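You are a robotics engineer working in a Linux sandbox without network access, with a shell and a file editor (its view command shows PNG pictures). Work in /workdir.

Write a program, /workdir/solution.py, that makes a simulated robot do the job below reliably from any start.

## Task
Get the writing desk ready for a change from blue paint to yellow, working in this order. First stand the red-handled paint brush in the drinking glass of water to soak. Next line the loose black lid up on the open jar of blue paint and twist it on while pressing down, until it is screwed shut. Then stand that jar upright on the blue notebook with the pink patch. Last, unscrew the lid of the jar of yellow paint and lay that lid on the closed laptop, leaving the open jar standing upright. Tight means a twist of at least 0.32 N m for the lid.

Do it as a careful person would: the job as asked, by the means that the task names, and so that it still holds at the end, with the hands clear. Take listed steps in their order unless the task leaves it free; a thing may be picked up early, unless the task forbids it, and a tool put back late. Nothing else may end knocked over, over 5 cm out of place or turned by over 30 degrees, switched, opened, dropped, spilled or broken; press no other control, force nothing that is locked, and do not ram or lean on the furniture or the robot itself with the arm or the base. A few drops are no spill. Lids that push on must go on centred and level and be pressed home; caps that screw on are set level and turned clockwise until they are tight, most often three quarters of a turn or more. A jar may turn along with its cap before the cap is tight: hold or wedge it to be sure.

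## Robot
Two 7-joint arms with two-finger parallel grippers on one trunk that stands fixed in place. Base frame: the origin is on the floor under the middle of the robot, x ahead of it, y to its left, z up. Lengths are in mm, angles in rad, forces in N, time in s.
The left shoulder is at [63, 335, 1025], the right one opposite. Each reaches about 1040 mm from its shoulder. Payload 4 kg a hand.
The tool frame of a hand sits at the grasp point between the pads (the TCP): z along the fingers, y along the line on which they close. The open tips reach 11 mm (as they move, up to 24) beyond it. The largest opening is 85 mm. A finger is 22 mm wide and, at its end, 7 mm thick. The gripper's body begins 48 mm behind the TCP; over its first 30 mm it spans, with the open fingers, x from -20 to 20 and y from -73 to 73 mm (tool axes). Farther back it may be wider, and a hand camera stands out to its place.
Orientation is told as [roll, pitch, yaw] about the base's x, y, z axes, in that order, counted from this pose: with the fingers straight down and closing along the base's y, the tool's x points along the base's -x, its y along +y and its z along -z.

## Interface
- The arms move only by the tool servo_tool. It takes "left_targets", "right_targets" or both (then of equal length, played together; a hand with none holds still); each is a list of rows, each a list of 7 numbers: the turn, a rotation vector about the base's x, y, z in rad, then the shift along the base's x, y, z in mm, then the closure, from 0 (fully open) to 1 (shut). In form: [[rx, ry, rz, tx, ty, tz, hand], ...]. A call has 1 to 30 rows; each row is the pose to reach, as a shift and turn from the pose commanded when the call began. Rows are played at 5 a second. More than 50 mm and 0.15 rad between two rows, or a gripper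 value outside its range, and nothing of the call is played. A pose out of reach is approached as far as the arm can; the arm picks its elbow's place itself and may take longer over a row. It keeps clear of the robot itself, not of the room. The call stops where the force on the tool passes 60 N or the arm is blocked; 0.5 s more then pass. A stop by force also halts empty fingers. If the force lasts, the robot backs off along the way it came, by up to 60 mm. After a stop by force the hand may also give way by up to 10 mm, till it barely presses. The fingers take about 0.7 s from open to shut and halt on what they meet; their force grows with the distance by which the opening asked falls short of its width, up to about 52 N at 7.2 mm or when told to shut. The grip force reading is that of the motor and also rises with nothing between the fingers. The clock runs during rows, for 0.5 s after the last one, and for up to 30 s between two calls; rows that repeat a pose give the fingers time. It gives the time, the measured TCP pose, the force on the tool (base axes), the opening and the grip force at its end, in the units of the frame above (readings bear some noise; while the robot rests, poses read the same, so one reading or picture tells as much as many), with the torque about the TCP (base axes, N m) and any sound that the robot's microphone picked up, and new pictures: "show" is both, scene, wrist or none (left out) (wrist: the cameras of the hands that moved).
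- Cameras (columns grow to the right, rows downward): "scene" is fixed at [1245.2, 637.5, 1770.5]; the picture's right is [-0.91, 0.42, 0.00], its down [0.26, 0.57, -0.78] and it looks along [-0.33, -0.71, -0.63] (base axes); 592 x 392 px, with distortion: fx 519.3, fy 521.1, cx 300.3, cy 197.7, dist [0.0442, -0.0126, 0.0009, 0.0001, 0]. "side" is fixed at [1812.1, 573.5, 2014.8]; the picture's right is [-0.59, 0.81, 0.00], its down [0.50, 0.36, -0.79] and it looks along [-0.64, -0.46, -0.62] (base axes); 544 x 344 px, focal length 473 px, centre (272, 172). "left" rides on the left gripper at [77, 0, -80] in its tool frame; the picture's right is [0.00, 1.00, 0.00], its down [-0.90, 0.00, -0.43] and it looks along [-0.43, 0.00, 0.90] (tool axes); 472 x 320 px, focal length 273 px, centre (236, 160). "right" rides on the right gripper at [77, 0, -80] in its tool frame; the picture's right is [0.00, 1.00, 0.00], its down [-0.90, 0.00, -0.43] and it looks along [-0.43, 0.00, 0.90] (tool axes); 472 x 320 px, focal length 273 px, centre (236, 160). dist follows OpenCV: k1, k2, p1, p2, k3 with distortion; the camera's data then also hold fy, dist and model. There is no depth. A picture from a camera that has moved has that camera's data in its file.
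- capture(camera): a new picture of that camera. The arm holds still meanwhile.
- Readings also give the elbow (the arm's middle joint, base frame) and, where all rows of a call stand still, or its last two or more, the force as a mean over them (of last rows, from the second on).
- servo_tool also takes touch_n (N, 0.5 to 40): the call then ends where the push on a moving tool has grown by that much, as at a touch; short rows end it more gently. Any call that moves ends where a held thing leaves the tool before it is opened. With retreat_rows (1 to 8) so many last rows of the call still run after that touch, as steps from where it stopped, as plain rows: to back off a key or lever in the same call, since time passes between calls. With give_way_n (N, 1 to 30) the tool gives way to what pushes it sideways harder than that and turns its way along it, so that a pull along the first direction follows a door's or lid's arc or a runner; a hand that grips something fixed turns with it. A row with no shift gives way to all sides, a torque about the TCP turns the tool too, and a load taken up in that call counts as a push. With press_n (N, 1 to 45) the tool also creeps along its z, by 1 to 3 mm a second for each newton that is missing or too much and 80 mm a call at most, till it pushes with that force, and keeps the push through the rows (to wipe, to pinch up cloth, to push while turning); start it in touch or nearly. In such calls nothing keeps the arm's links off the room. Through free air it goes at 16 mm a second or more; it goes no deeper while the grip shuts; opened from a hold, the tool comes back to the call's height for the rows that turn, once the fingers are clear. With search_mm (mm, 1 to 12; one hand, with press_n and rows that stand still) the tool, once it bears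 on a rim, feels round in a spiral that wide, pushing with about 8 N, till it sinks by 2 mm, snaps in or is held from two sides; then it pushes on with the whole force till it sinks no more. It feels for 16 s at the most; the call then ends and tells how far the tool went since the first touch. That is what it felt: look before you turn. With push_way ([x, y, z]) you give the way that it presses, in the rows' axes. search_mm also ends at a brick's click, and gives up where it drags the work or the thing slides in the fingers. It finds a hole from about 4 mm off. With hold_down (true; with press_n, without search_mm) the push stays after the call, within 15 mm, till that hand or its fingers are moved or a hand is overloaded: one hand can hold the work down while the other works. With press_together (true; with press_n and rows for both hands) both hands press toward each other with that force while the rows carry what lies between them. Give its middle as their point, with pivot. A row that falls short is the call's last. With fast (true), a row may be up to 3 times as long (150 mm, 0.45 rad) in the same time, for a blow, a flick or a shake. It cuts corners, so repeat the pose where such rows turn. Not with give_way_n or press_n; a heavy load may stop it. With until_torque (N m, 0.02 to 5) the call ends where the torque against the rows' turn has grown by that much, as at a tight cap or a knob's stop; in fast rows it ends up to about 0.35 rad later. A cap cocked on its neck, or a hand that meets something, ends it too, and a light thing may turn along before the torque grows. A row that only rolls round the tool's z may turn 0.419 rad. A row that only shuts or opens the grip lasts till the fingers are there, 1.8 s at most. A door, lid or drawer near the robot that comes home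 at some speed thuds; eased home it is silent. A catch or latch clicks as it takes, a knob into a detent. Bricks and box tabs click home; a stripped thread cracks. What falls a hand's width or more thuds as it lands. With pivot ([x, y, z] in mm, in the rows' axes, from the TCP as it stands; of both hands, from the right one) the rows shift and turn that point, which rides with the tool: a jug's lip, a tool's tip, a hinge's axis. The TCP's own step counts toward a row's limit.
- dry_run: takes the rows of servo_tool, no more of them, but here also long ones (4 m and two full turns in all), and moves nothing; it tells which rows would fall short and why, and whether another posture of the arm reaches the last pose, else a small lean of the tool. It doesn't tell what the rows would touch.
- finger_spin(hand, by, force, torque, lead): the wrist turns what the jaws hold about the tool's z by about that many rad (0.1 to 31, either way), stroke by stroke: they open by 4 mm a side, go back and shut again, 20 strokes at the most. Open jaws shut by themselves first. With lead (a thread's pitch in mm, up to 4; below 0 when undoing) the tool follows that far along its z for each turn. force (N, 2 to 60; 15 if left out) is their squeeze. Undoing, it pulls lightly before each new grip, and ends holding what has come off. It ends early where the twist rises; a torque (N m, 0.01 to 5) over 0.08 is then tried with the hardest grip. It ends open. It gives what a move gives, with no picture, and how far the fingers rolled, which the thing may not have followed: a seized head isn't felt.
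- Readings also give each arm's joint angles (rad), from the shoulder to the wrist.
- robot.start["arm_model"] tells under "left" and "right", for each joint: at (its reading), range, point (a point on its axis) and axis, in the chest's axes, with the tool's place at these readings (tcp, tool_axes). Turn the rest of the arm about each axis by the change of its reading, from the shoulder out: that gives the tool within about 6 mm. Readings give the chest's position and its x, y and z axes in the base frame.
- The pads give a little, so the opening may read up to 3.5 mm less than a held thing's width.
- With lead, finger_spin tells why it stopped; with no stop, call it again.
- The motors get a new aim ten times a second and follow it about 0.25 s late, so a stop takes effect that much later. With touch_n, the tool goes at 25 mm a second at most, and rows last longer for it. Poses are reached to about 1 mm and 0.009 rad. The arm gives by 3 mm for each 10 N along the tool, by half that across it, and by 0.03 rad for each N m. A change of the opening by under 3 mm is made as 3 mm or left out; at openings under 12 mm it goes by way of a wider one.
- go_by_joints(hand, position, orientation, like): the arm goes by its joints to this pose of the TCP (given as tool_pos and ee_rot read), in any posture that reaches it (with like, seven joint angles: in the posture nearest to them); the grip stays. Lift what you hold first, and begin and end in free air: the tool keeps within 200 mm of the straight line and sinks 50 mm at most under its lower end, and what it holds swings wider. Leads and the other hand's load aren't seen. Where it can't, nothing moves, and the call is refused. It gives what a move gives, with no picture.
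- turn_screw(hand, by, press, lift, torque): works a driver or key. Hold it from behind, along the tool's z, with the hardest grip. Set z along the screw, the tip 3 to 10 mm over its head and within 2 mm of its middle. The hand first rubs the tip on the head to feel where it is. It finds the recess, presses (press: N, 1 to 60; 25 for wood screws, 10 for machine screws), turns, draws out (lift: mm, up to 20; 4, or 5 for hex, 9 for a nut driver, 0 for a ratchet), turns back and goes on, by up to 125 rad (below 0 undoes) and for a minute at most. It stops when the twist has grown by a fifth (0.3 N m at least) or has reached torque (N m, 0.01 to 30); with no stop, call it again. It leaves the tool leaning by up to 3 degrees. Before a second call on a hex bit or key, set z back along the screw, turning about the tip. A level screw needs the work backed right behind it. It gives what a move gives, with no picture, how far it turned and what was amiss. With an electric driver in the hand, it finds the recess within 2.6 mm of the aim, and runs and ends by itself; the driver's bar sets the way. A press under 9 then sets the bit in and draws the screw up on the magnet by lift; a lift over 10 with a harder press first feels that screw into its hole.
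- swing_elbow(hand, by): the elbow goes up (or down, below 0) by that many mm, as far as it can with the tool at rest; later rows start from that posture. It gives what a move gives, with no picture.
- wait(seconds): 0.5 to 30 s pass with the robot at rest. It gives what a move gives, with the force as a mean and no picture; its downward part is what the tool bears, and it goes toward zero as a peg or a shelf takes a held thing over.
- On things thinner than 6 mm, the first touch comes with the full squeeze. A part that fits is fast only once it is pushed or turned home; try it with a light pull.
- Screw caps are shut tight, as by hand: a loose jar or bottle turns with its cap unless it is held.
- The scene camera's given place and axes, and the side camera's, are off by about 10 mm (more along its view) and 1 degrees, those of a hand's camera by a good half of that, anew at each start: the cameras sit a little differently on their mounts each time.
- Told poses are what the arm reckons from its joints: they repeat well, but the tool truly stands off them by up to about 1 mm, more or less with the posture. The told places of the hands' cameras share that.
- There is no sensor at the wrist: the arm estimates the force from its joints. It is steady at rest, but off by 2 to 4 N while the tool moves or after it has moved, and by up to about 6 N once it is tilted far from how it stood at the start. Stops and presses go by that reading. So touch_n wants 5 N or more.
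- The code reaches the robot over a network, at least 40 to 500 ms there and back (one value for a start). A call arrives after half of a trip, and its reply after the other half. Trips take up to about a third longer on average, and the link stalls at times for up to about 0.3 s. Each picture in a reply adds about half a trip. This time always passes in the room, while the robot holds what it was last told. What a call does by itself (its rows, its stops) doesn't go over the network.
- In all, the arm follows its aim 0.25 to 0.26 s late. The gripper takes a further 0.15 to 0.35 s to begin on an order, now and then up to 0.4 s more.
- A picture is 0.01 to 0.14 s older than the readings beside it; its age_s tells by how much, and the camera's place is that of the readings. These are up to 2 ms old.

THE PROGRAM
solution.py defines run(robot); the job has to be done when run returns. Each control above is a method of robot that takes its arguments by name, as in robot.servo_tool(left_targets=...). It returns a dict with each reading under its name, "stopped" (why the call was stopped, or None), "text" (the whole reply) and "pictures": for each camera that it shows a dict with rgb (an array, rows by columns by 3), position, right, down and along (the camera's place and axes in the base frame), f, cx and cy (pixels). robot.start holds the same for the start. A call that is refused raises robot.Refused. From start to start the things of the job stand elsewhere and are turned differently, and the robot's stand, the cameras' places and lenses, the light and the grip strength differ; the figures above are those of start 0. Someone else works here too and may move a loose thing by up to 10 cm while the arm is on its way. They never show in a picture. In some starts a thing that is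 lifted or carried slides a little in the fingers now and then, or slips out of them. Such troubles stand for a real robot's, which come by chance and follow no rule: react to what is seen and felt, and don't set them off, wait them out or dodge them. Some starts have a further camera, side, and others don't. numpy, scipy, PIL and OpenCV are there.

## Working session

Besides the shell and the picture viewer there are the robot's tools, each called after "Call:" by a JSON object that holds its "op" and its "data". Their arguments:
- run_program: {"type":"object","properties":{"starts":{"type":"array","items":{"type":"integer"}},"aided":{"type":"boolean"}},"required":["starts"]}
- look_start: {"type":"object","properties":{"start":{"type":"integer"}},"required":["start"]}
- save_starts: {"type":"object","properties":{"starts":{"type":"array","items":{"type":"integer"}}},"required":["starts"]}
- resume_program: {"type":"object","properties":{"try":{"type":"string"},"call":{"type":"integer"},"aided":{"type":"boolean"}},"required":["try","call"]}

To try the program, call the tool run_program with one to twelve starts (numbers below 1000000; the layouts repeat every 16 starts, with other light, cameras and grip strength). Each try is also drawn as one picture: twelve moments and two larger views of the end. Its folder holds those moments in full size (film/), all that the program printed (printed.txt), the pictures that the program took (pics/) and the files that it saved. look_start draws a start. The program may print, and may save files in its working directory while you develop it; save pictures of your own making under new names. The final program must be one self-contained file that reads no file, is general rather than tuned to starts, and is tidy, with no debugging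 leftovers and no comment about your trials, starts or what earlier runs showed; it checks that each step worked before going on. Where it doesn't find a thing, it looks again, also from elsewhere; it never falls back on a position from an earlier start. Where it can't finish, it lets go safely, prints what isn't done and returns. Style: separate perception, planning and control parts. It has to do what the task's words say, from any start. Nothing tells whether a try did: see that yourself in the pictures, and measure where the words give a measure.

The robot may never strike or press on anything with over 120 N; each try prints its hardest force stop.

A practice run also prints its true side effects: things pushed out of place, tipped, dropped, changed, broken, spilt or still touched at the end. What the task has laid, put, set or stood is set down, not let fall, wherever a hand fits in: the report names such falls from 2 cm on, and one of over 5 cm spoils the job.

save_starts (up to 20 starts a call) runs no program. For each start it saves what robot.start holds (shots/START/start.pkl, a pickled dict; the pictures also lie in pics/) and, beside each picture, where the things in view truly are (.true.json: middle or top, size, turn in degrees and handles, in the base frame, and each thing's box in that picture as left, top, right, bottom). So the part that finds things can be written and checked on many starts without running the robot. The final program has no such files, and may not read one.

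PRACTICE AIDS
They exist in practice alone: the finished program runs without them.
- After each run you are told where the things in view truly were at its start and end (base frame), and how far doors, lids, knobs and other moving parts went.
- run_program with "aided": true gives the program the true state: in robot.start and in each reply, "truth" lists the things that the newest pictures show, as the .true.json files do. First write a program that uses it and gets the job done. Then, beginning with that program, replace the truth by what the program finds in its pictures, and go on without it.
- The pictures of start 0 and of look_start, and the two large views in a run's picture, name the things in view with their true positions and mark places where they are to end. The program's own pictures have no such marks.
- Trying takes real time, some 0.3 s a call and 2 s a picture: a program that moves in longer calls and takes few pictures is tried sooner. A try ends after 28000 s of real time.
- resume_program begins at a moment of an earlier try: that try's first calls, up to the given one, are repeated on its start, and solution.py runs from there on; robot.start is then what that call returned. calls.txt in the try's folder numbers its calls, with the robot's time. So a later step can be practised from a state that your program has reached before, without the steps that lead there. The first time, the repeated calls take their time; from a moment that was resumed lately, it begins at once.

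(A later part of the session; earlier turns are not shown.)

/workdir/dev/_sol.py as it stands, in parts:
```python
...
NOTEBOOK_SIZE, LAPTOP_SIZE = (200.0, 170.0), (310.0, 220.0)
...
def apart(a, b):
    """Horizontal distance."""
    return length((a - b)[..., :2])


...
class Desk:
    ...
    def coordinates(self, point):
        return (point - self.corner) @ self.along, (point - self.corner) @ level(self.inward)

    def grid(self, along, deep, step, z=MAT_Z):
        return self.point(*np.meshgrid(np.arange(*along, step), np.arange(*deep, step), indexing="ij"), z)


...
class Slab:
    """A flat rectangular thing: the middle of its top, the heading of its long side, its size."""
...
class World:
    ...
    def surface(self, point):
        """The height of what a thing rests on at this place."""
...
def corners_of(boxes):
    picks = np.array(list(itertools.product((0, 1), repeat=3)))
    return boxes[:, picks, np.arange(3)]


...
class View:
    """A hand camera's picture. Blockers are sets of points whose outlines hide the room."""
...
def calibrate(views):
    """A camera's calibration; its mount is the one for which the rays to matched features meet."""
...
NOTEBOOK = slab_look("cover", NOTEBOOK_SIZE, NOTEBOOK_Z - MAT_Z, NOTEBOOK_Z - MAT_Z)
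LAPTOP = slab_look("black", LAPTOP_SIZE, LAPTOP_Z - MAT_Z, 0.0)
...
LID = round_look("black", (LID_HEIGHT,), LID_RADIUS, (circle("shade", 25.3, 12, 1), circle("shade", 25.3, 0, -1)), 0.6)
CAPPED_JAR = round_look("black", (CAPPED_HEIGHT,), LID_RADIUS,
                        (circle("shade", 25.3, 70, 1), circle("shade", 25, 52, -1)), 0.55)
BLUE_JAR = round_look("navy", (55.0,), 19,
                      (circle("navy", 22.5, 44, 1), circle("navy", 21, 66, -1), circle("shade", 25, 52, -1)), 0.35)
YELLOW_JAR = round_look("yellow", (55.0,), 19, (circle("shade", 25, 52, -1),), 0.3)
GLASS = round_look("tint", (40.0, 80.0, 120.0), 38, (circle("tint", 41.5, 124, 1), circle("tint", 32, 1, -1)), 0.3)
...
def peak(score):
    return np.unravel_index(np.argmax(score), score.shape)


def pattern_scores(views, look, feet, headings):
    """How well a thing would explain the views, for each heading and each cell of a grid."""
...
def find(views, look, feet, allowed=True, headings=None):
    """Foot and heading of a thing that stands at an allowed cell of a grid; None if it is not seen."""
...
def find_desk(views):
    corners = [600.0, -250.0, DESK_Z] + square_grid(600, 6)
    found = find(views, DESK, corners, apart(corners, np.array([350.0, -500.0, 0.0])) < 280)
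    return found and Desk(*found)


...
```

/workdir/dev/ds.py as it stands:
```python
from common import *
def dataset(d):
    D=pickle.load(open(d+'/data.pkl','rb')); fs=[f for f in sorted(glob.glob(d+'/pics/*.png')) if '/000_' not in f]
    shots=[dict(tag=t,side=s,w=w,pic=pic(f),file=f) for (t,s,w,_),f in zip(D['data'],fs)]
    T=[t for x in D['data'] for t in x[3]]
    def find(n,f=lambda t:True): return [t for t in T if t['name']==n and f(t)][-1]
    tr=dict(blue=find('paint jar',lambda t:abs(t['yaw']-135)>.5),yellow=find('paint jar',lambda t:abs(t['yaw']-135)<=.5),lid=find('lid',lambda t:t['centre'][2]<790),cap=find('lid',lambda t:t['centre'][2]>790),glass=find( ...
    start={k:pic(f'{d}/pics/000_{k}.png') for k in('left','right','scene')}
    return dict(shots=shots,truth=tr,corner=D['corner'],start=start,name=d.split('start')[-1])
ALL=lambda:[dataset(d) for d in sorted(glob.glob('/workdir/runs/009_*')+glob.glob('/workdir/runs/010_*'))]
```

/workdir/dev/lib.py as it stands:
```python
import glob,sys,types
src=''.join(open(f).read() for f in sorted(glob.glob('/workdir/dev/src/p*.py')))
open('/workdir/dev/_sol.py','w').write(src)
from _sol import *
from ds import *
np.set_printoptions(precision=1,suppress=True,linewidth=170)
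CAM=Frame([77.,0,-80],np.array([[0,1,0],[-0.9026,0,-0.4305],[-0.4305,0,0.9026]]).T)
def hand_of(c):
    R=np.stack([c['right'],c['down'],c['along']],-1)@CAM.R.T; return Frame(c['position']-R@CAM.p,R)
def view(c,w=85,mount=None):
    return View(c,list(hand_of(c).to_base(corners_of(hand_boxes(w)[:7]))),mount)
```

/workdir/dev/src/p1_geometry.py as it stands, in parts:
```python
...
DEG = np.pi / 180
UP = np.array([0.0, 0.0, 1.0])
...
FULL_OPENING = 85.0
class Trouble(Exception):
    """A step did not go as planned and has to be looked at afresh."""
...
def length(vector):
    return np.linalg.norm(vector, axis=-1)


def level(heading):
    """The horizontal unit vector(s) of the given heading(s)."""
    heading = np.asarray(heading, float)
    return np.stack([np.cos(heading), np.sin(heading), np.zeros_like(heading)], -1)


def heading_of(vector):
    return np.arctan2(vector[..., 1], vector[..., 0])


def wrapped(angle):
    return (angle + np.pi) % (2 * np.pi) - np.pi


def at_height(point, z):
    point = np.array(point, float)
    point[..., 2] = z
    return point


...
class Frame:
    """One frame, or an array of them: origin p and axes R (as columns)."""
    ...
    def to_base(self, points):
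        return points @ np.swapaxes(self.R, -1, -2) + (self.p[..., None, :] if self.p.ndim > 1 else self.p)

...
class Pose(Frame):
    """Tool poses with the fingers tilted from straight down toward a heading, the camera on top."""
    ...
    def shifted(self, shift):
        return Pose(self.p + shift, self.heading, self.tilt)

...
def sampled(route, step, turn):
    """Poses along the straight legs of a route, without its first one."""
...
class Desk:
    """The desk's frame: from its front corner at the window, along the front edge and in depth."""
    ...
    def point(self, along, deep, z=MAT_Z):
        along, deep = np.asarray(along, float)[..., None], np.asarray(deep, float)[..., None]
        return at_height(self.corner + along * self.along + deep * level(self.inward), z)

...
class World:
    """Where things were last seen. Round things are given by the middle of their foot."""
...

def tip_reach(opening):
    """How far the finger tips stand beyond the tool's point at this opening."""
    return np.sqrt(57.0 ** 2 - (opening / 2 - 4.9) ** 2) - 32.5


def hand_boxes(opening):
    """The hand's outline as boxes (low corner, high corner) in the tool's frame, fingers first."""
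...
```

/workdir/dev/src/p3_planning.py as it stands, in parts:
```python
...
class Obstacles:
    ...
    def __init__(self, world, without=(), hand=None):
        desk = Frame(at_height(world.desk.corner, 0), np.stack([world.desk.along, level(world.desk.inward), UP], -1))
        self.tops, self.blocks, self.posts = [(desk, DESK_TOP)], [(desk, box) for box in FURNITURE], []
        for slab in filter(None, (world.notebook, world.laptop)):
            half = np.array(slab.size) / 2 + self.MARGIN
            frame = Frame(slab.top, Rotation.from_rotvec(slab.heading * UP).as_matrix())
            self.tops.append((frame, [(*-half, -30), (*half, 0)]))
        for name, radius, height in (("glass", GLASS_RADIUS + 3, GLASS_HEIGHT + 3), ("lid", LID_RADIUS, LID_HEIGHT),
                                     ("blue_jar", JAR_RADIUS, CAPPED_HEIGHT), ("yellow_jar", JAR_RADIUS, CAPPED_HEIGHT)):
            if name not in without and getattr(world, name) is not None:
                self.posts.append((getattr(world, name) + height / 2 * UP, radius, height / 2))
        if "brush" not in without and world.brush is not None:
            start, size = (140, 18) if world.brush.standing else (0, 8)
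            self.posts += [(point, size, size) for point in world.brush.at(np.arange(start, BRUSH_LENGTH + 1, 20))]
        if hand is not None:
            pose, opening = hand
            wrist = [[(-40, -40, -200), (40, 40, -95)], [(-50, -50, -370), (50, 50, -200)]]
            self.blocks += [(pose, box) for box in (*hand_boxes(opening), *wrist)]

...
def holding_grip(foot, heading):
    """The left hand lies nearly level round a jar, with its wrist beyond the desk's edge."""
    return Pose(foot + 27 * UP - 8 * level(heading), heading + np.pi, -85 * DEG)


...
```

```bash
cd /workdir/dev; cat > src/p4_control.py <<'E'


# ======================================================================================
# Control: moving, gripping, feeling and looking
# ======================================================================================

FINGERS_DOWN = np.diag([-1.0, 1.0, -1.0])  # the tool's axes at zero roll, pitch and yaw
MOST_ROWS = 30
FAST, SLOW, CREEP = 35.0, 12.0, 1.5  # mm a row


class Rig:
    """The robot with its two arms and its latest readings."""

    def __init__(self, robot):
        self.robot, self.readings = robot, dict(robot.start)
        self.left, self.right = Arm(self, "left", 135 * DEG), Arm(self, "right", -30 * DEG)

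    def call(self, control, **arguments):
        try:
            reply = getattr(self.robot, control)(**arguments)
        except self.robot.Refused as refusal:
            raise Trouble(f"{control} was refused: {refusal}") from refusal
        self.readings.update(reply)
        return reply

    def view(self, arm, picture):
        """A picture of this arm's camera, without what the hands hide."""
        other = self.right if arm is self.left else self.left
        boxes = corners_of(hand_boxes(arm.opening)[:FINGER_BOXES])
        others = corners_of(np.r_[hand_boxes(other.opening), WRIST_BOXES])
        return View(picture, [*arm.pose.to_base(boxes), *other.pose.to_base(others)], arm.calibration)


class Arm:
    def __init__(self, rig, side, middle_heading):
        self.rig, self.side, self.middle_heading = rig, side, middle_heading
        self.closure, self.calibration = 0.0, None

    def read(self, name):
        return np.array(self.rig.readings[f"{self.side}_{name}"], float)

    @property
    def opening(self):
        return float(self.read("grip_width"))

    @property
    def frame(self):
        return Frame(self.read("tool_pos"), Rotation.from_euler("xyz", self.read("ee_rot")).as_matrix() @ FINGERS_DOWN)

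    @property
    def pose(self):
        frame = self.frame
        heading = self.middle_heading + wrapped(heading_of(frame.R[:, 1]) + np.pi / 2 - self.middle_heading)
        return Pose(frame.p, heading, np.arctan2(frame.R[2, 0], -frame.R[2, 2]))

    def look(self):
        return self.rig.view(self, self.rig.call("capture", camera=self.side)["pictures"][self.side])

    def rows(self, poses):
        here = self.frame
        turns = Rotation.from_matrix(poses.R @ here.R.T).as_rotvec()
        return np.c_[turns, poses.p - here.p, np.full(len(turns), self.closure)].tolist()

    def play(self, rows, **options):
        """Gives the reason for which the rows were stopped, or None."""
        return self.rig.call("servo_tool", **{f"{self.side}_targets": rows}, **options)["stopped"]

    def follow(self, route, step, turn=0.12, **options):
        """Go along the waypoints. Gives the reason of a stop, or None."""
        poses = sampled([self.pose, *route], step, turn)
        for first in range(0, len(poses.p), MOST_ROWS):
            stop = self.play(self.rows(poses[first:first + MOST_ROWS]), **options)
            if stop:
                return stop
        return None

    def move(self, *route, step=SLOW, within=4.0):
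        """Go along the waypoints and end within so many mm of the last one."""
        goal = route[-1]
        for waypoints in (route, [goal], [goal]):
            stop = self.follow(waypoints, step)
            if stop:
                raise Trouble(f"the {self.side} hand was {stop}")
            miss = max(length(self.frame.p - goal.p), 60 * length(self.frame.R - goal.R).max())
            if miss < within:
                return
        if miss > 4.0:
            raise Trouble(f"the {self.side} hand fell {miss:.0f} mm short")

    def jump(self, pose, like):
        """Go by joints, into the posture nearest to the given angles."""
        angles = Rotation.from_matrix(pose.R @ FINGERS_DOWN).as_euler("xyz")
        self.rig.call("go_by_joints", hand=self.side, position=pose.p.tolist(), orientation=angles.tolist(), like=like)
        self.move(pose)

    def open_to(self, opening):
        self.closure = 1 - opening / FULL_OPENING
        self.play([[0.0] * 6 + [self.closure]] * 2)

    def grasp(self, width, tolerance):
        """Shut the fingers on something of this width."""
        self.open_to(0.0)
        if abs(self.opening - width) > tolerance:
            raise Trouble(f"the {self.side} hand grips {self.opening:.0f} mm instead of {width:.0f}")

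    def feel_down(self, lowest, force=6.0):
        """Creep down until something is felt, to this height at most. Tells whether it was."""
        goal = self.pose.shifted((lowest - self.pose.p[2]) * UP)
        return self.follow([goal], CREEP, touch_n=force) is not None
E
python3 - <<'E'
import re
p='/workdir/dev/src/p1_geometry.py'; s=open(p).read()
s=s.replace('''def tip_reach(opening):''','''FINGER_BOXES = 7  # so many of a hand's boxes, from the first, are fingers and palm
WRIST_BOXES = np.array([[(-40, -40, -200), (40, 40, -95)], [(-50, -50, -370), (50, 50, -200)]], float)


def tip_reach(opening):''')
open(p,'w').write(s)
p='/workdir/dev/src/p3_planning.py'; s=open(p).read()
s=s.replace('''            wrist = [[(-40, -40, -200), (40, 40, -95)], [(-50, -50, -370), (50, 50, -200)]]
            self.blocks += [(pose, box) for box in (*hand_boxes(opening), *wrist)]''','''            self.blocks += [(pose, box) for box in (*hand_boxes(opening), *WRIST_BOXES)]''')
open(p,'w').write(s)
E
cat > trace.py <<'E'


# ---- dev trace
import time as _time, sys as _sys
_call=Rig.call; _n=[0]; _t0=_time.time()
def T(*a):
    with open('trace.txt','a') as f: print(*a,file=f)
def _f(x,d=1): return '['+' '.join(f'{v:.{d}f}' for v in np.ravel(x))+']'
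def _truth(rig,reply):
    for t in reply.get('truth') or []:
        if t['name'] in('lid','paint jar','paint brush','drinking glass'): T('      truth',t['name'],t.get('centre'),t.get('yaw'),t.get('tilt'))
def _traced(self,control,**a):
    fr=_sys._getframe(1); names=[]
    while fr and fr.f_code.co_name!='run': names.append(fr.f_code.co_name); fr=fr.f_back
    try: r=_call(self,control,**a)
    except Trouble as e: T('REFUSED',control,e); raise
    _n[0]+=1; side=a.get('hand') or a.get('camera') or('left' if 'left_targets' in a else 'right')
    who='/'.join(n for n in names[::-1] if n not in('play','follow','do','attempt'))
    if control=='capture': T(_n[0],who,side); _truth(self,r); return r
    if control=='dry_run': T(_n[0],who,r['text'][:200]); return r
    arm=getattr(self,side); P=arm.pose; o=self.left if arm is self.right else self.right
    opts={k:v for k,v in a.items() if not k.endswith('targets') and k not in('like','position','orientation','hand')}
    T(_n[0],f"{r.get('clock')}",who,side[0].upper(),len(a.get(side+'_targets',[])),opts or '',_f(P.p),f'h{P.heading/DEG:.1f} t{P.tilt/DEG:.1f} w{arm.opening:.1f}','F',_f(arm.read('ft_force'),0),'Tz',_f(arm.read('ft_torque')[2],2),'oTz',_f(o.read('ft_torque')[2],2),'q',_f(arm.read('joint angles'),1),(r['stopped'] or '')[:90],*[l for l in r['text'].split('\n') if 'sound' in l or 'heard' in l or 'search' in l])
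    return r
Rig.call=_traced
E
cat > build.sh <<'E'
#!/bin/bash
# build.sh [extra files...] -> solution.py ; with no args: final build
cd /workdir/dev; cat src/p*.py "$@" > /workdir/solution.py; python3 -m py_compile /workdir/solution.py && wc -l /workdir/solution.py
E
chmod +x build.sh
cat > x1.py <<'E'


def true_world(robot):
    Tr=robot.start['truth']; f=lambda n:[np.array(t.get('centre',t.get('top')),float) for t in Tr if t['name']==n]
    desk=Desk(np.zeros(3),-45*DEG); desk.corner=at_height(f('notebook')[0]-120*desk.along-135*level(desk.inward),760)
    return World(desk,yellow_jar=desk.point(510,90))
def run(robot):
    rig=Rig(robot); W=true_world(robot); L,R=rig.left,rig.right
    R.move(Pose([430,-370,1080],-180*DEG),step=FAST); R.move(Pose([380,-450,1080],-30*DEG),step=FAST)
    park=Pose([600,60,1000],135*DEG,-70*DEG)
    for like in([0.1,1.0,-0.6,1.8,0.6,-1.0,-2.5],[0.8,1.0,0.3,1.8,0.0,-1.0,2.5],[0.1,1.0,-0.6,1.8,-2.4,1.0,0.3]):
        T('LIKE',like)
        try:
            L.jump(park,like); T(L.read('elbow'))
            for a,b,h in((510,-40,0),(510,-40,-20),(510,-40,20),(330,-40,0),(330,-40,-20),(330,-40,20),(600,-40,0)):
                try: L.move(holding_grip(W.desk.point(a,b),(-45+h)*DEG),step=FAST)
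                except Trouble as e: T(e)
                T(a,b,h,L.read('elbow'))
                if h==0 and like[-1]<0: L.look()
            L.move(park,step=FAST)
        except Trouble as e: T(e)
E
./build.sh trace.py x1.py
```

```text
940 /workdir/solution.py
```

Call:
{"op": "run_program", "data": {"starts": [0,5], "aided": true}}

```text
start 0: the program ran to its end; ended at 102 s after 38 calls; force stops 0; side effects: scarf right is still touched; picture: runs/012_start0/film.png
truly, at the start (base frame, mm): paint brush middle [469.0, -532.0, 776.0], turned -135.0 degrees; water glass top [742.0, -366.0, 770.0], turned 94.0 degrees; paint jar middle [815.0, -496.0, 795.0], turned -139.0 degrees; notebook middle [541.0, -541.0, 766.0], turned 138.0 degrees; paint jar middle [785.0, -234.0, 795.0], turned 135.0 degrees; laptop middle [1088.0, -288.0, 766.0], turned 46.0 degrees; desk lamp arm middle [621.0, -737.0, 1034.0], turned to -0.3 degrees (shut -10.0, open 80.0); desk lamp head middle [683.0, -682.0, 1223.0], turned to 0.0 degrees (shut -50.0, open 10.0); lid middle [616.0, -389.0, 769.0], turned 134.0 degrees; lid middle [786.0, -234.0, 826.0], turned 135.0 degrees; desk lamp switch middle [598.0, -670.0, 795.0], turned to -0.0 degrees (shut 0.0, open 50.0); potted snake plant middle [375.0, -847.0, 895.0], turned 135.0 degrees; charm drawing middle [567.0, -878.0, 1145.0], turned 171.0 degrees; desk lamp middle [617.0, -695.0, 789.0], turned 135.0 degrees; charm drawing middle [568.0, -878.0, 1009.0], turned 171.0 degrees; drinking glass middle [742.0, -366.0, 823.0], turned 94.0 degrees
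truly, at the end (base frame, mm): paint brush middle [469.0, -532.0, 776.0], turned -135.0 degrees; water glass top [742.0, -366.0, 770.0], turned 94.0 degrees; paint jar middle [815.0, -496.0, 795.0], turned -139.0 degrees; notebook middle [541.0, -541.0, 766.0], turned 138.0 degrees; paint jar middle [785.0, -234.0, 795.0], turned 135.0 degrees; laptop middle [1088.0, -288.0, 766.0], turned 46.0 degrees; lid middle [616.0, -389.0, 769.0], turned 134.0 degrees; lid middle [786.0, -234.0, 826.0], turned 135.0 degrees; drinking glass middle [742.0, -366.0, 823.0], turned 94.0 degrees; woven desk mat middle [934.0, -276.0, 761.0], its own corners [[1313.0, -157.0, 761.0], [1058.0, 103.0, 761.0], [558.0, -386.0, 761.0], [812.0, -645.0, 761.0]], 100% lying open; desk lamp arm middle [621.0, -737.0, 1034.0], turned to -0.3 degrees (shut -10.0, open 80.0); desk lamp head middle [683.0, -682.0, 1223.0], turned to 0.0 degrees (shut -50.0, open 10.0); potted snake plant middle [375.0, -847.0, 895.0], turned 135.0 degrees
truly, parts that move: desk lamp arm turns from -10 (shut) to 80 (open) degrees: -0.3 at the start, -0.3 to -0.3 on the way, -0.3 at the end; desk lamp head turns from -50 (shut) to 10 (open) degrees: 0 at the start, 0 to 0 on the way, 0 at the end; desk lamp switch turns from 0 (shut) to 50 (open) degrees: -0 at the start, -0 to -0 on the way, -0 at the end; writing desk drawer slides from 0 (shut) to 270 (open) mm: 0 at the start, 0 to 0 on the way, 0 at the end; laptop lid turns from 0 (shut) to 105 (open) degrees: -0 at the start, -0 to -0 on the way, -0 at the end

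start 5: the program ran to its end; ended at 106 s after 39 calls; force stops 0; side effects: chair was pushed out of place; scarf right was pushed out of place; scarf right is still touched; picture: runs/012_start5/film.png
truly, at the start (base frame, mm): paint brush middle [398.0, -462.0, 776.0], turned -135.0 degrees; water glass top [714.0, -416.0, 770.0], turned 89.0 degrees; paint jar middle [639.0, -337.0, 795.0], turned -148.0 degrees; notebook middle [470.0, -470.0, 766.0], turned 138.0 degrees; paint jar middle [715.0, -163.0, 795.0], turned 135.0 degrees; laptop middle [916.0, -237.0, 766.0], turned -136.0 degrees; desk lamp arm middle [551.0, -667.0, 1034.0], turned to -0.3 degrees (shut -10.0, open 80.0); desk lamp head middle [613.0, -611.0, 1223.0], turned to 0.0 degrees (shut -50.0, open 10.0); desk lamp switch middle [527.0, -599.0, 795.0], turned to -0.0 degrees (shut 0.0, open 50.0); charm drawing middle [497.0, -808.0, 1009.0], turned 171.0 degrees; fair pass middle [706.0, -671.0, 1220.0], turned -135.0 degrees; desk lamp middle [547.0, -625.0, 789.0], turned 135.0 degrees; charm drawing middle [496.0, -808.0, 1145.0], turned 171.0 degrees; fair pass middle [743.0, -637.0, 1210.0], turned -135.0 degrees; binder clip jaw middle [781.0, -542.0, 1139.0], turned to -0.0 degrees (shut 0.0, open 30.0); fair pass middle [729.0, -623.0, 1250.0], turned -135.0 degrees
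truly, at the end (base frame, mm): paint brush middle [398.0, -462.0, 776.0], turned -135.0 degrees; water glass top [714.0, -416.0, 770.0], turned 89.0 degrees; paint jar middle [639.0, -337.0, 795.0], turned -148.0 degrees; notebook middle [470.0, -470.0, 766.0], turned 138.0 degrees; paint jar middle [715.0, -163.0, 795.0], turned 135.0 degrees; laptop middle [916.0, -237.0, 766.0], turned -136.0 degrees; lid middle [545.0, -318.0, 769.0], turned 134.0 degrees; lid middle [715.0, -163.0, 826.0], turned 135.0 degrees; desk lamp arm middle [551.0, -667.0, 1034.0], turned to -0.3 degrees (shut -10.0, open 80.0); desk lamp head middle [613.0, -611.0, 1223.0], turned to 0.0 degrees (shut -50.0, open 10.0); drinking glass middle [714.0, -416.0, 823.0], turned 89.0 degrees; woven desk mat middle [863.0, -205.0, 761.0], its own corners [[1243.0, -86.0, 761.0], [988.0, 173.0, 761.0], [487.0, -315.0, 761.0], [742.0, -575.0, 761.0]], 100% lying open; charm drawing middle [496.0, -808.0, 1145.0], turned 171.0 degrees; charm drawing middle [497.0, -808.0, 1009.0], turned 171.0 degrees; desk lamp middle [547.0, -625.0, 789.0], turned 135.0 degrees; potted snake plant middle [304.0, -776.0, 895.0], turned 135.0 degrees
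truly, parts that move: desk lamp arm turns from -10 (shut) to 80 (open) degrees: -0.3 at the start, -0.3 to -0.3 on the way, -0.3 at the end; desk lamp head turns from -50 (shut) to 10 (open) degrees: 0 at the start, 0 to 0 on the way, 0 at the end; desk lamp switch turns from 0 (shut) to 50 (open) degrees: -0 at the start, -0 to -0 on the way, -0 at the end; binder clip jaw turns from 0 (shut) to 30 (open) degrees: -0 at the start, -0 to -0 on the way, -0 at the end; binder clip jaw turns from 0 (shut) to 30 (open) degrees: -0 at the start, -0 to -0 on the way, -0 at the end; binder clip jaw turns from 0 (shut) to 30 (open) degrees: -0 at the start, -0 to -0 on the way, -0 at the end; writing desk drawer slides from 0 (shut) to 270 (open) mm: 0 at the start, 0 to 0 on the way, 0 at the end; laptop lid turns from 0 (shut) to 105 (open) degrees: -0 at the start, -0 to -0 on the way, -0 at the end
```

```bash
cd /workdir; ls runs/012_start5 runs/012_start5/*/; cat runs/012_start5/trace.txt | cut -c1-230; echo; grep -v "^[0-9]* [0-9.]* move" runs/012_start0/trace.txt | cut -c1-200
```

```text
runs/012_start5:
calls.txt
film
film.png
pics
printed.txt
solution.py
trace.txt

runs/012_start5/film/:
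00_0s.png
01_7s.png
02_26s.png
03_32s.png
04_38s.png
05_43s.png
06_64s.png
07_69s.png
08_76s.png
09_92s.png
10_104s.png
11_106s.png

runs/012_start5/pics/:
000_left.json
000_left.png
000_right.json
000_right.png
000_scene.json
000_scene.png
000_side.json
000_side.png
010_left.json
010_left.png
018_left.json
018_left.png
023_left.json
023_left.png
1 1.6 move R 5  [429.5 -369.4 1079.7] h-180.0 t-0.2 w85.3 F [-0 1 -0] Tz [0.09] oTz [0.07] q [0.5 0.2 0.7 1.6 -0.1 1.4 -2.9] 
2 6.7 move R 22  [380.3 -450.7 1079.8] h-29.9 t0.2 w85.3 F [2 2 -2] Tz [0.14] oTz [0.04] q [0.1 0.1 0.5 1.7 -0.0 1.4 -0.1] 
LIKE [0.1, 1.0, -0.6, 1.8, 0.6, -1.0, -2.5]
3 20.9 jump L 0  [600.0 60.3 1000.0] h134.9 t-70.2 w85.3 F [0 0 2] Tz [-0.38] oTz [0.14] q [-0.5 0.9 -1.1 2.2 0.1 -0.5 -2.4] 
4 21.8 jump/move L 1  [600.1 60.0 999.8] h135.4 t-69.7 w85.3 F [-0 -1 1] Tz [0.08] oTz [0.14] q [-0.5 0.8 -1.1 2.2 0.1 -0.5 -2.4] 
[ 324.   496.7 1306.9]
5 24.1 move L 8  [621.3 -62.7 798.1] h134.9 t-85.9 w85.3 F [1 -3 0] Tz [-0.06] oTz [0.20] q [-0.2 1.6 -0.9 1.9 0.6 -1.1 -2.2] 
6 25.0 move L 1  [617.3 -66.2 791.7] h134.9 t-85.1 w85.3 F [-0 -1 1] Tz [-0.03] oTz [0.20] q [-0.1 1.6 -0.9 1.9 0.6 -1.1 -2.2] 
7 25.9 move L 1  [617.0 -65.9 791.5] h134.8 t-85.1 w85.3 F [-1 -0 -1] Tz [-0.10] oTz [0.20] q [-0.1 1.6 -0.9 1.9 0.6 -1.1 -2.2] 
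510 -40 0 [ 475.   398.1 1000. ]
8 look left
      truth paint brush [398.0, -462.0, 776.0] -135.0 90
      truth paint jar [639.0, -337.0, 795.0] -148.0 0
      truth paint jar [715.0, -163.0, 795.0] 135.0 1
      truth lid [715.0, -163.0, 826.0] 135.0 1
      truth lid [545.0, -318.0, 769.0] 134.0 0
      truth drinking glass [714.0, -416.0, 823.0] 89.0 0
9 28.2 move L 3  [611.5 -65.8 772.2] h115.3 t-84.0 w85.3 F [1 -2 0] Tz [-0.13] oTz [0.07] q [-0.3 1.6 -0.9 1.7 1.2 -0.7 -2.7] 
10 29.9 move L 1  [619.1 -59.9 785.7] h114.8 t-85.1 w85.3 F [0 -1 0] Tz [-0.18] oTz [0.06] q [-0.3 1.6 -0.9 1.7 1.2 -0.7 -2.8] 
11 30.8 move L 1  [619.0 -63.4 788.5] h114.7 t-85.1 w85.3 F [-0 -3 -1] Tz [-0.03] oTz [0.07] q [-0.3 1.6 -0.9 1.7 1.2 -0.7 -2.8] 
510 -40 -20 [ 460.   461.2 1010.1]
12 32.5 move L 6  [621.3 -63.2 797.0] h136.4 t-85.4 w85.3 F [1 -0 1] Tz [-0.28] oTz [0.12] q [-0.1 1.6 -0.9 1.9 0.5 -1.2 -2.2] stopped in row 5 (left hand): the arm was blocked (upper arm on something outside); the co
the left hand was stopped in row 5 (left hand): the arm was blocked (upper arm on something outside); the commanded pose is now the measured one
510 -40 20 [ 475.2  397.1 1000. ]
13 34.3 move L 6  [620.2 -56.0 813.9] h137.3 t-86.0 w85.3 F [0 -1 -2] Tz [-0.17] oTz [0.18] q [-0.2 1.6 -0.9 1.9 0.5 -1.2 -2.2] stopped in row 2 (left hand): the arm was blocked (upper arm on something outside); the co
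the left hand was stopped in row 2 (left hand): the arm was blocked (upper arm on something outside); the commanded pose is now the measured one
330 -40 0 [ 474.   401.  1010.1]
14 look left
      truth paint brush [398.0, -462.0, 776.0] -135.0 90
      truth paint jar [639.0, -337.0, 795.0] -148.0 0
      truth paint jar [715.0, -163.0, 795.0] 135.0 1
      truth lid [715.0, -163.0, 826.0] 135.0 1
      truth lid [545.0, -318.0, 769.0] 134.0 0
      truth drinking glass [714.0, -416.0, 823.0] 89.0 0
15 36.7 move L 6  [590.1 -89.1 812.1] h131.1 t-86.3 w85.3 F [-1 -2 1] Tz [0.08] oTz [0.16] q [-0.1 1.6 -0.8 1.9 0.6 -1.2 -2.3] stopped in row 4 (left hand): the arm was blocked (upper arm on something outside); the co
the left hand was stopped in row 4 (left hand): the arm was blocked (upper arm on something outside); the commanded pose is now the measured one
330 -40 -20 [ 479.1  370.9 1028. ]
16 37.9 move L 5  [570.0 -111.7 813.0] h136.2 t-86.5 w85.3 F [0 -1 -1] Tz [-0.08] oTz [0.10] q [0.0 1.6 -0.9 2.0 0.4 -1.4 -2.2] stopped in row 3 (left hand): the arm was blocked; the commanded pose is now the measured 
the left hand was stopped in row 3 (left hand): the arm was blocked; the commanded pose is now the measured one
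330 -40 20 [ 479.9  326.  1006.9]
17 40.3 move L 5  [679.3 -2.3 786.4] h135.0 t-84.8 w85.3 F [-2 -1 2] Tz [0.01] oTz [0.10] q [-0.3 1.6 -0.8 1.8 0.7 -1.0 -2.5] 
600 -40 0 [ 464.   448.1 1025.9]
18 look left
      truth paint brush [398.0, -462.0, 776.0] -135.0 90
      truth paint jar [639.0, -337.0, 795.0] -148.0 0
      truth paint jar [715.0, -163.0, 795.0] 135.0 1
      truth lid [715.0, -163.0, 826.0] 135.0 1
      truth lid [545.0, -318.0, 769.0] 134.0 0
19 43.3 move L 7  [600.7 61.3 999.4] h134.6 t-70.2 w85.3 F [1 1 2] Tz [-0.48] oTz [0.13] q [-0.5 0.8 -1.0 2.2 0.2 -0.6 -2.6] 
LIKE [0.8, 1.0, 0.3, 1.8, 0.0, -1.0, 2.5]
20 59.0 jump L 0  [600.1 59.5 999.8] h135.2 t-69.8 w85.3 F [1 -1 1] Tz [-0.17] oTz [0.16] q [0.6 0.6 0.6 2.2 0.8 -1.1 2.6] 
21 59.9 jump/move L 1  [600.2 59.8 999.7] h134.6 t-70.3 w85.3 F [0 -0 -1] Tz [-0.18] oTz [0.15] q [0.6 0.6 0.6 2.2 0.8 -1.1 2.6] 
[ 252.9  206.1 1378. ]
22 63.0 move L 8  [616.6 -64.4 788.3] h135.0 t-84.8 w85.3 F [-0 -1 1] Tz [-0.05] oTz [0.14] q [0.8 1.4 0.5 1.9 0.1 -1.6 2.7] 
510 -40 0 [ 344.8   30.  1100. ]
23 64.2 move L 3  [618.1 -62.3 788.4] h115.2 t-85.1 w85.3 F [1 -1 -0] Tz [-0.17] oTz [0.12] q [0.7 1.4 0.6 1.7 0.5 -1.8 2.6] 
510 -40 -20 [ 384.9   67.1 1072.1]
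24 66.2 move L 6  [614.7 -67.3 787.5] h154.7 t-85.1 w85.3 F [-0 -1 2] Tz [-0.11] oTz [0.11] q [1.1 1.4 0.4 1.9 -0.5 -1.4 2.7] 
510 -40 20 [ 260.9  -31.  1104.1]
25 68.1 move L 6  [488.8 -192.5 788.7] h135.1 t-84.8 w85.3 F [0 -0 -1] Tz [-0.21] oTz [0.10] q [1.3 1.4 0.4 2.0 -0.4 -1.5 2.7] 
330 -40 0 [ 174.  -68. 1101.]
26 69.3 move L 3  [492.2 -189.9 788.5] h115.0 t-85.0 w85.3 F [-1 -1 0] Tz [-0.01] oTz [0.09] q [1.2 1.5 0.6 1.9 0.1 -1.7 2.5] 
330 -40 -20 [ 236.  -50. 1067.]
27 71.2 move L 6  [487.8 -194.2 788.0] h155.1 t-85.2 w85.3 F [2 2 0] Tz [-0.63] oTz [0.09] q [1.5 1.4 0.4 1.8 -0.9 -1.2 2.9] 
330 -40 20 [ 104.1  -80.1 1110. ]
28 74.2 move L 8  [679.8 -2.5 788.3] h135.0 t-84.9 w85.3 F [0 -0 0] Tz [-0.24] oTz [0.12] q [0.9 1.6 0.8 1.8 0.0 -1.7 2.3] 
600 -40 0 [ 337.9   14.  1024. ]
29 76.4 move L 7  [599.9 59.9 999.5] h135.0 t-70.2 w85.3 F [0 -1 1] Tz [-0.11] oTz [0.10] q [1.0 1.0 1.4 2.2 0.8 -1.6 2.1] 
LIKE [0.1, 1.0, -0.6, 1.8, -2.4, 1.0, 0.3]
30 91.8 jump L 0  [600.7 59.7 1000.5] h135.2 t-69.9 w85.3 F [-1 -1 0] Tz [-0.01] oTz [0.12] q [-0.3 0.6 -0.6 2.2 -2.6 0.7 0.1] 
31 92.6 jump/move L 1  [599.4 60.2 999.3] h134.6 t-69.8 w85.3 F [0 -1 1] Tz [-0.18] oTz [0.10] q [-0.3 0.6 -0.6 2.2 -2.6 0.7 0.1] 
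[ 289.1  399.8 1370.8]
32 94.8 move L 8  [616.4 -64.6 787.4] h135.4 t-85.3 w85.3 F [-1 -1 0] Tz [-0.09] oTz [0.12] q [0.1 1.4 -0.4 1.9 -2.7 1.4 0.5] 
510 -40 0 [ 472.   275.1 1091.9]
33 96.1 move L 3  [618.6 -63.7 789.8] h114.9 t-85.0 w85.3 F [-1 -1 2] Tz [0.07] oTz [0.12] q [0.0 1.4 -0.3 1.7 -2.1 1.2 0.1] 
510 -40 -20 [ 472.   324.  1111.2]
34 98.0 move L 6  [614.9 -66.6 787.1] h155.0 t-84.8 w85.3 F [0 0 1] Tz [-0.29] oTz [0.11] q [0.2 1.6 -0.7 1.9 -3.1 1.7 0.8] 
510 -40 20 [ 471.   241.8 1036.1]
35 99.8 move L 6  [488.9 -192.3 788.3] h135.1 t-85.1 w85.3 F [0 -1 0] Tz [-0.18] oTz [0.11] q [0.4 1.6 -0.8 1.9 -2.9 1.6 0.9] 
330 -40 0 [ 456.8  191.  1006. ]
36 101.1 move L 3  [491.2 -191.2 788.2] h114.9 t-85.1 w85.3 F [-1 -1 -0] Tz [-0.07] oTz [0.12] q [0.2 1.5 -0.7 1.9 -2.5 1.1 0.7] 
330 -40 -20 [ 475.   266.1 1048. ]
37 104.0 move L 6  [504.9 -195.3 836.7] h155.0 t-88.0 w85.3 F [-1 2 1] Tz [-0.51] oTz [0.08] q [0.5 1.7 -1.1 1.8 -3.0 1.9 1.2] stopped in row 6 (left hand): the arm was blocked (upper arm on something outside); the co
the left hand was stopped in row 6 (left hand): the arm was blocked (upper arm on something outside); the commanded pose is now the measured one
330 -40 20 [432.1 145.  958. ]
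38 105.0 move L 8  [514.1 -185.6 836.1] h154.4 t-88.0 w85.3 F [0 -1 0] Tz [-0.10] oTz [0.00] q [0.4 1.8 -1.1 1.8 -3.0 1.9 1.2] stopped in row 2 (left hand): the arm was blocked; the commanded pose is now the measured 
the left hand was stopped in row 2 (left hand): the arm was blocked; the commanded pose is now the measured one
600 -40 0 [438.9 163.1 950.9]
39 106.1 move L 9  [518.7 -169.6 855.9] h152.4 t-87.2 w85.3 F [-0 -1 2] Tz [-0.25] oTz [0.06] q [0.4 1.8 -1.2 1.9 -3.0 1.8 1.3] stopped in row 3 (left hand): the arm was blocked; the commanded pose is now the measured 
the left hand was stopped in row 3 (left hand): the arm was blocked; the commanded pose is now the measured one

LIKE [0.1, 1.0, -0.6, 1.8, 0.6, -1.0, -2.5]
3 21.3 jump L 0  [600.3 59.3 1000.2] h135.0 t-70.1 w85.2 F [-1 0 0] Tz [-0.28] oTz [0.01] q [-0.5 0.9 -1.1 2.2 0.1 -0.6 -2.4] 
4 22.2 jump/move L 1  [600.0 60.7 1000.6] h135.0 t-69.9 w85.2 F [-1 1 -2] Tz [-0.34] oTz [0.01] q [-0.6 0.9 -1.1 2.2 0.1 -0.5 -2.4] 
[ 324.9  502.9 1303. ]
the left hand was stopped in row 9 (left hand): the arm was blocked (upper arm on something outside); the commanded pose is now the measured one
510 -40 0 [480.  338.1 997.2]
6 look left
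      truth paint brush [469.0, -532.0, 776.0] -135.0 90
      truth paint jar [815.0, -496.0, 795.0] -139.0 0
      truth paint jar [785.0, -234.0, 795.0] 135.0 1
      truth lid [786.0, -234.0, 826.0] 135.0 1
      truth drinking glass [742.0, -366.0, 823.0] 94.0 0
      truth lid [616.0, -389.0, 769.0] 134.0 0
the left hand was stopped in row 3 (left hand): the arm was blocked (forearm on something outside); the commanded pose is now the measured one
510 -40 -20 [475.  392.1 985.8]
the left hand was stopped in row 1 (left hand): the arm was blocked (forearm on something outside); the commanded pose is now the measured one
510 -40 20 [475.  392.1 985.8]
the left hand was stopped in row 5 (left hand): the arm was blocked; the commanded pose is now the measured one
330 -40 0 [480.1 312.  999.1]
10 look left
      truth paint brush [469.0, -532.0, 776.0] -135.0 90
      truth paint jar [815.0, -496.0, 795.0] -139.0 0
      truth paint jar [785.0, -234.0, 795.0] 135.0 1
      truth lid [786.0, -234.0, 826.0] 135.0 1
      truth lid [616.0, -389.0, 769.0] 134.0 0
      truth drinking glass [742.0, -366.0, 823.0] 94.0 0
the left hand was stopped in row 3 (left hand): the arm was blocked (upper arm on something outside); the commanded pose is now the measured one
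330 -40 -20 [ 479.1  297.9 1012.9]
the left hand was stopped in row 3 (left hand): the arm was blocked; the commanded pose is now the measured one
330 -40 20 [474.  258.9 999.9]
600 -40 0 [ 476.   392.1 1003.2]
14 look left
      truth paint brush [469.0, -532.0, 776.0] -135.0 90
      truth paint jar [815.0, -496.0, 795.0] -139.0 0
      truth paint jar [785.0, -234.0, 795.0] 135.0 1
      truth lid [786.0, -234.0, 826.0] 135.0 1
      truth drinking glass [742.0, -366.0, 823.0] 94.0 0
      truth lid [616.0, -389.0, 769.0] 134.0 0
the left hand was stopped in row 2 (left hand): the arm was blocked; the commanded pose is now the measured one
LIKE [0.8, 1.0, 0.3, 1.8, 0.0, -1.0, 2.5]
16 51.9 jump L 0  [599.8 59.9 1000.1] h134.8 t-69.9 w85.2 F [-2 -1 -2] Tz [-0.05] oTz [0.01] q [0.6 0.6 0.6 2.2 0.8 -1.1 2.6] 
17 52.8 jump/move L 1  [599.6 59.7 1000.0] h135.2 t-69.9 w85.2 F [-2 -0 -1] Tz [-0.07] oTz [0.01] q [0.6 0.6 0.6 2.2 0.8 -1.1 2.6] 
[ 248.1  201.  1378.1]
510 -40 0 [ 354.    39.1 1103. ]
510 -40 -20 [ 398.    84.1 1076. ]
510 -40 20 [ 287.1  -15.  1106.2]
330 -40 0 [ 192.9  -63.8 1091.9]
330 -40 -20 [ 261.   -37.1 1071.9]
330 -40 20 [ 125.9  -81.  1084. ]
600 -40 0 [ 350.1   25.1 1037.8]
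LIKE [0.1, 1.0, -0.6, 1.8, -2.4, 1.0, 0.3]
26 82.5 jump L 0  [600.0 60.2 999.5] h134.8 t-70.0 w85.2 F [-1 -2 -1] Tz [-0.11] oTz [0.01] q [-0.3 0.6 -0.6 2.2 -2.6 0.7 0.1] 
27 83.3 jump/move L 1  [599.9 59.8 1000.6] h135.2 t-70.2 w85.2 F [-1 0 -2] Tz [-0.19] oTz [0.01] q [-0.3 0.6 -0.6 2.2 -2.6 0.7 0.1] 
[ 289.   395.1 1372.1]
510 -40 0 [ 464.1  234.  1091.1]
510 -40 -20 [ 466.9  247.9 1097.1]
510 -40 20 [ 469.1  234.  1007.9]
the left hand was stopped in row 1 (left hand): the arm was blocked; the commanded pose is now the measured one
330 -40 0 [ 456.1  190.  1001.1]
330 -40 -20 [ 475.   260.8 1010.9]
the left hand was stopped in row 6 (left hand): the arm was blocked (upper arm on something outside); the commanded pose is now the measured one
330 -40 20 [431.1 132.  999. ]
the left hand was stopped in row 2 (left hand): the arm was blocked; the commanded pose is now the measured one
600 -40 0 [ 436.1  143.  1000.1]
the left hand was stopped in row 2 (left hand): the arm was blocked; the commanded pose is now the measured one
```

View /workdir/runs/012_start5/film.png

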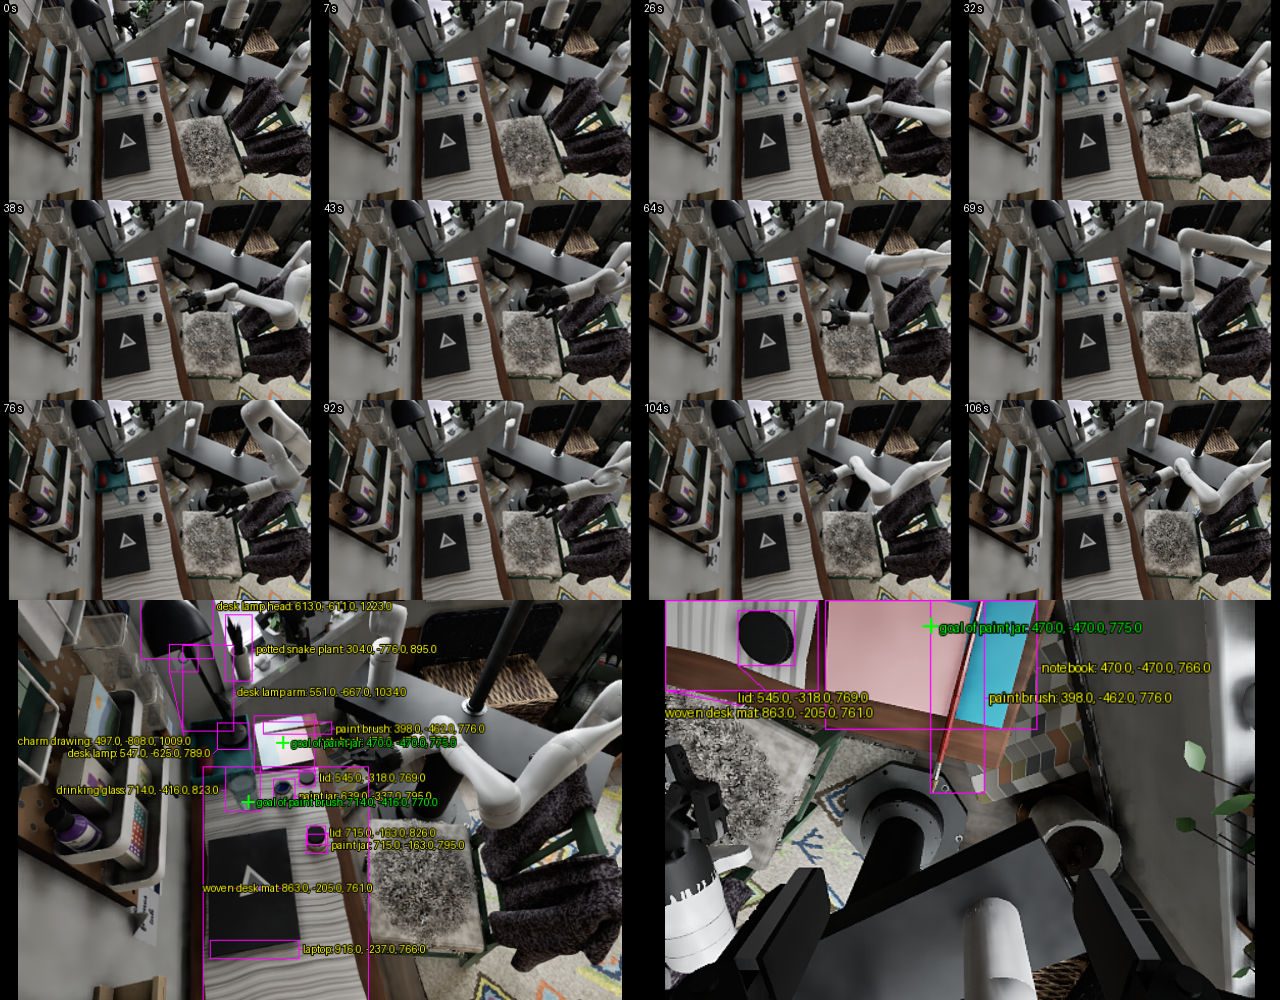

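```bash
cd /workdir/dev
cat > t6.py <<'E'
from lib import *
A=ALL()
for D in A:
    R=[s for s in D['shots'] if s['side']=='right']
    raw=[view(D['start']['right'])]+[view(s['pic'],s['w']) for s in R[:6]]
    m=calibrate(raw); V=[view(s['pic'],s['w'],m) for s in R]; S=V[1:6]
    desk=find_desk(V[:6]); W=World(desk); G=desk.grid((-60,1000),(-90,440),4)
    nb=find(S,NOTEBOOK,G); lap=find(S,LAPTOP,G)
    W.notebook=Slab(at_height(nb[0],772),nb[1],NOTEBOOK_SIZE); W.laptop=Slab(at_height(lap[0],778),lap[1],LAPTOP_SIZE)
    feet=desk.grid((-20,1000),(-20,460),3); feet[...,2]=W.surface(feet); out=D['name']; a,b=desk.coordinates(feet)
    for k,look in(('lid',LID),('cap',CAPPED_JAR),('blue',BLUE_JAR),('yel',YELLOW_JAR),('glass',GLASS)):
        s=pattern_scores(S,look,feet,look.headings)[0]*((a>255)|(b<235))*(a>15)*(b>15)*(b<410); out+=f' |{k}'
        for n in range(3):
            i=peak(s); out+=f' {s[i]:.2f}({a[i]:.0f},{b[i]:.0f})'; s=s*(apart(feet,feet[i])>48)
    print(out)
E
python3 t6.py
```

```text
9 |lid 0.98(280,76) 0.68(523,79) 0.54(799,310) |cap 0.97(508,88) 0.63(256,409) 0.59(985,385) |blue 0.94(394,280) 0.02(388,226) 0.00(250,199) |yel 0.62(967,409) 0.56(916,328) 0.54(973,313) |glass 0.72(382,118) 0.12(430,115) 0.10(100,142)
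112 |lid 0.96(280,79) 0.68(523,82) 0.57(265,364) |cap 0.97(508,88) 0.67(262,409) 0.55(766,232) |blue 0.94(346,295) 0.01(346,238) 0.00(109,154) |yel 0.59(964,409) 0.57(916,331) 0.55(922,382) |glass 0.70(382,151) 0.13(88,130) 0.12(382,199)
131 |lid 0.96(283,79) 0.71(520,82) 0.53(697,109) |cap 0.98(505,91) 0.56(256,409) 0.53(982,388) |blue 0.97(421,70) 0.01(367,103) 0.00(109,154) |yel 0.58(961,409) 0.58(973,319) 0.50(916,328) |glass 0.61(439,262) 0.21(463,304) 0.13(412,76)
150 |lid 0.97(280,79) 0.65(520,82) 0.52(865,238) |cap 0.92(505,88) 0.53(814,217) 0.51(979,385) |blue 1.00(385,133) 0.01(103,160) 0.00(337,97) |yel 0.62(964,409) 0.51(973,319) 0.43(913,331) |glass 0.61(316,259) 0.27(292,301) 0.11(94,136)
167 |lid 0.96(280,79) 0.73(520,82) 0.54(709,193) |cap 0.98(505,88) 0.53(697,319) 0.50(979,385) |blue 0.97(361,49) 0.02(301,49) 0.01(244,157) |yel 0.55(961,409) 0.53(973,319) 0.51(913,367) |glass 0.69(316,181) 0.15(319,229) 0.12(358,61)
186 |lid 0.97(283,79) 0.72(520,85) 0.53(730,139) |cap 0.97(508,91) 0.58(988,388) 0.55(832,172) |blue 1.00(385,154) 0.03(328,133) 0.00(109,160) |yel 0.57(964,409) 0.57(973,319) 0.51(922,328) |glass 0.61(502,280) 0.22(532,319) 0.16(472,241)
204 |lid 0.97(283,79) 0.74(520,82) 0.52(898,304) |cap 0.97(508,88) 0.62(988,385) 0.54(841,274) |blue 0.97(409,85) 0.05(352,88) 0.01(109,154) |yel 0.63(964,409) 0.57(916,370) 0.55(898,313) |glass 0.61(337,274) 0.27(319,319) 0.14(343,226)
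221 |lid 0.97(283,79) 0.67(523,76) 0.52(616,325) |cap 0.96(508,88) 0.54(748,289) 0.51(991,376) |blue 1.00(505,160) 0.00(463,121) 0.00(100,160) |yel 0.62(964,406) 0.58(919,331) 0.42(922,379) |glass 0.60(337,277) 0.22(319,322) 0.14(340,229)
239 |lid 0.98(283,79) 0.63(523,85) 0.53(478,235) |cap 0.97(511,91) 0.72(985,385) 0.55(892,397) |blue 0.98(379,124) 0.02(322,112) 0.00(106,160) |yel 0.59(964,409) 0.49(916,322) 0.48(973,316) |glass 0.64(343,268) 0.27(325,313) 0.12(88,136)
```

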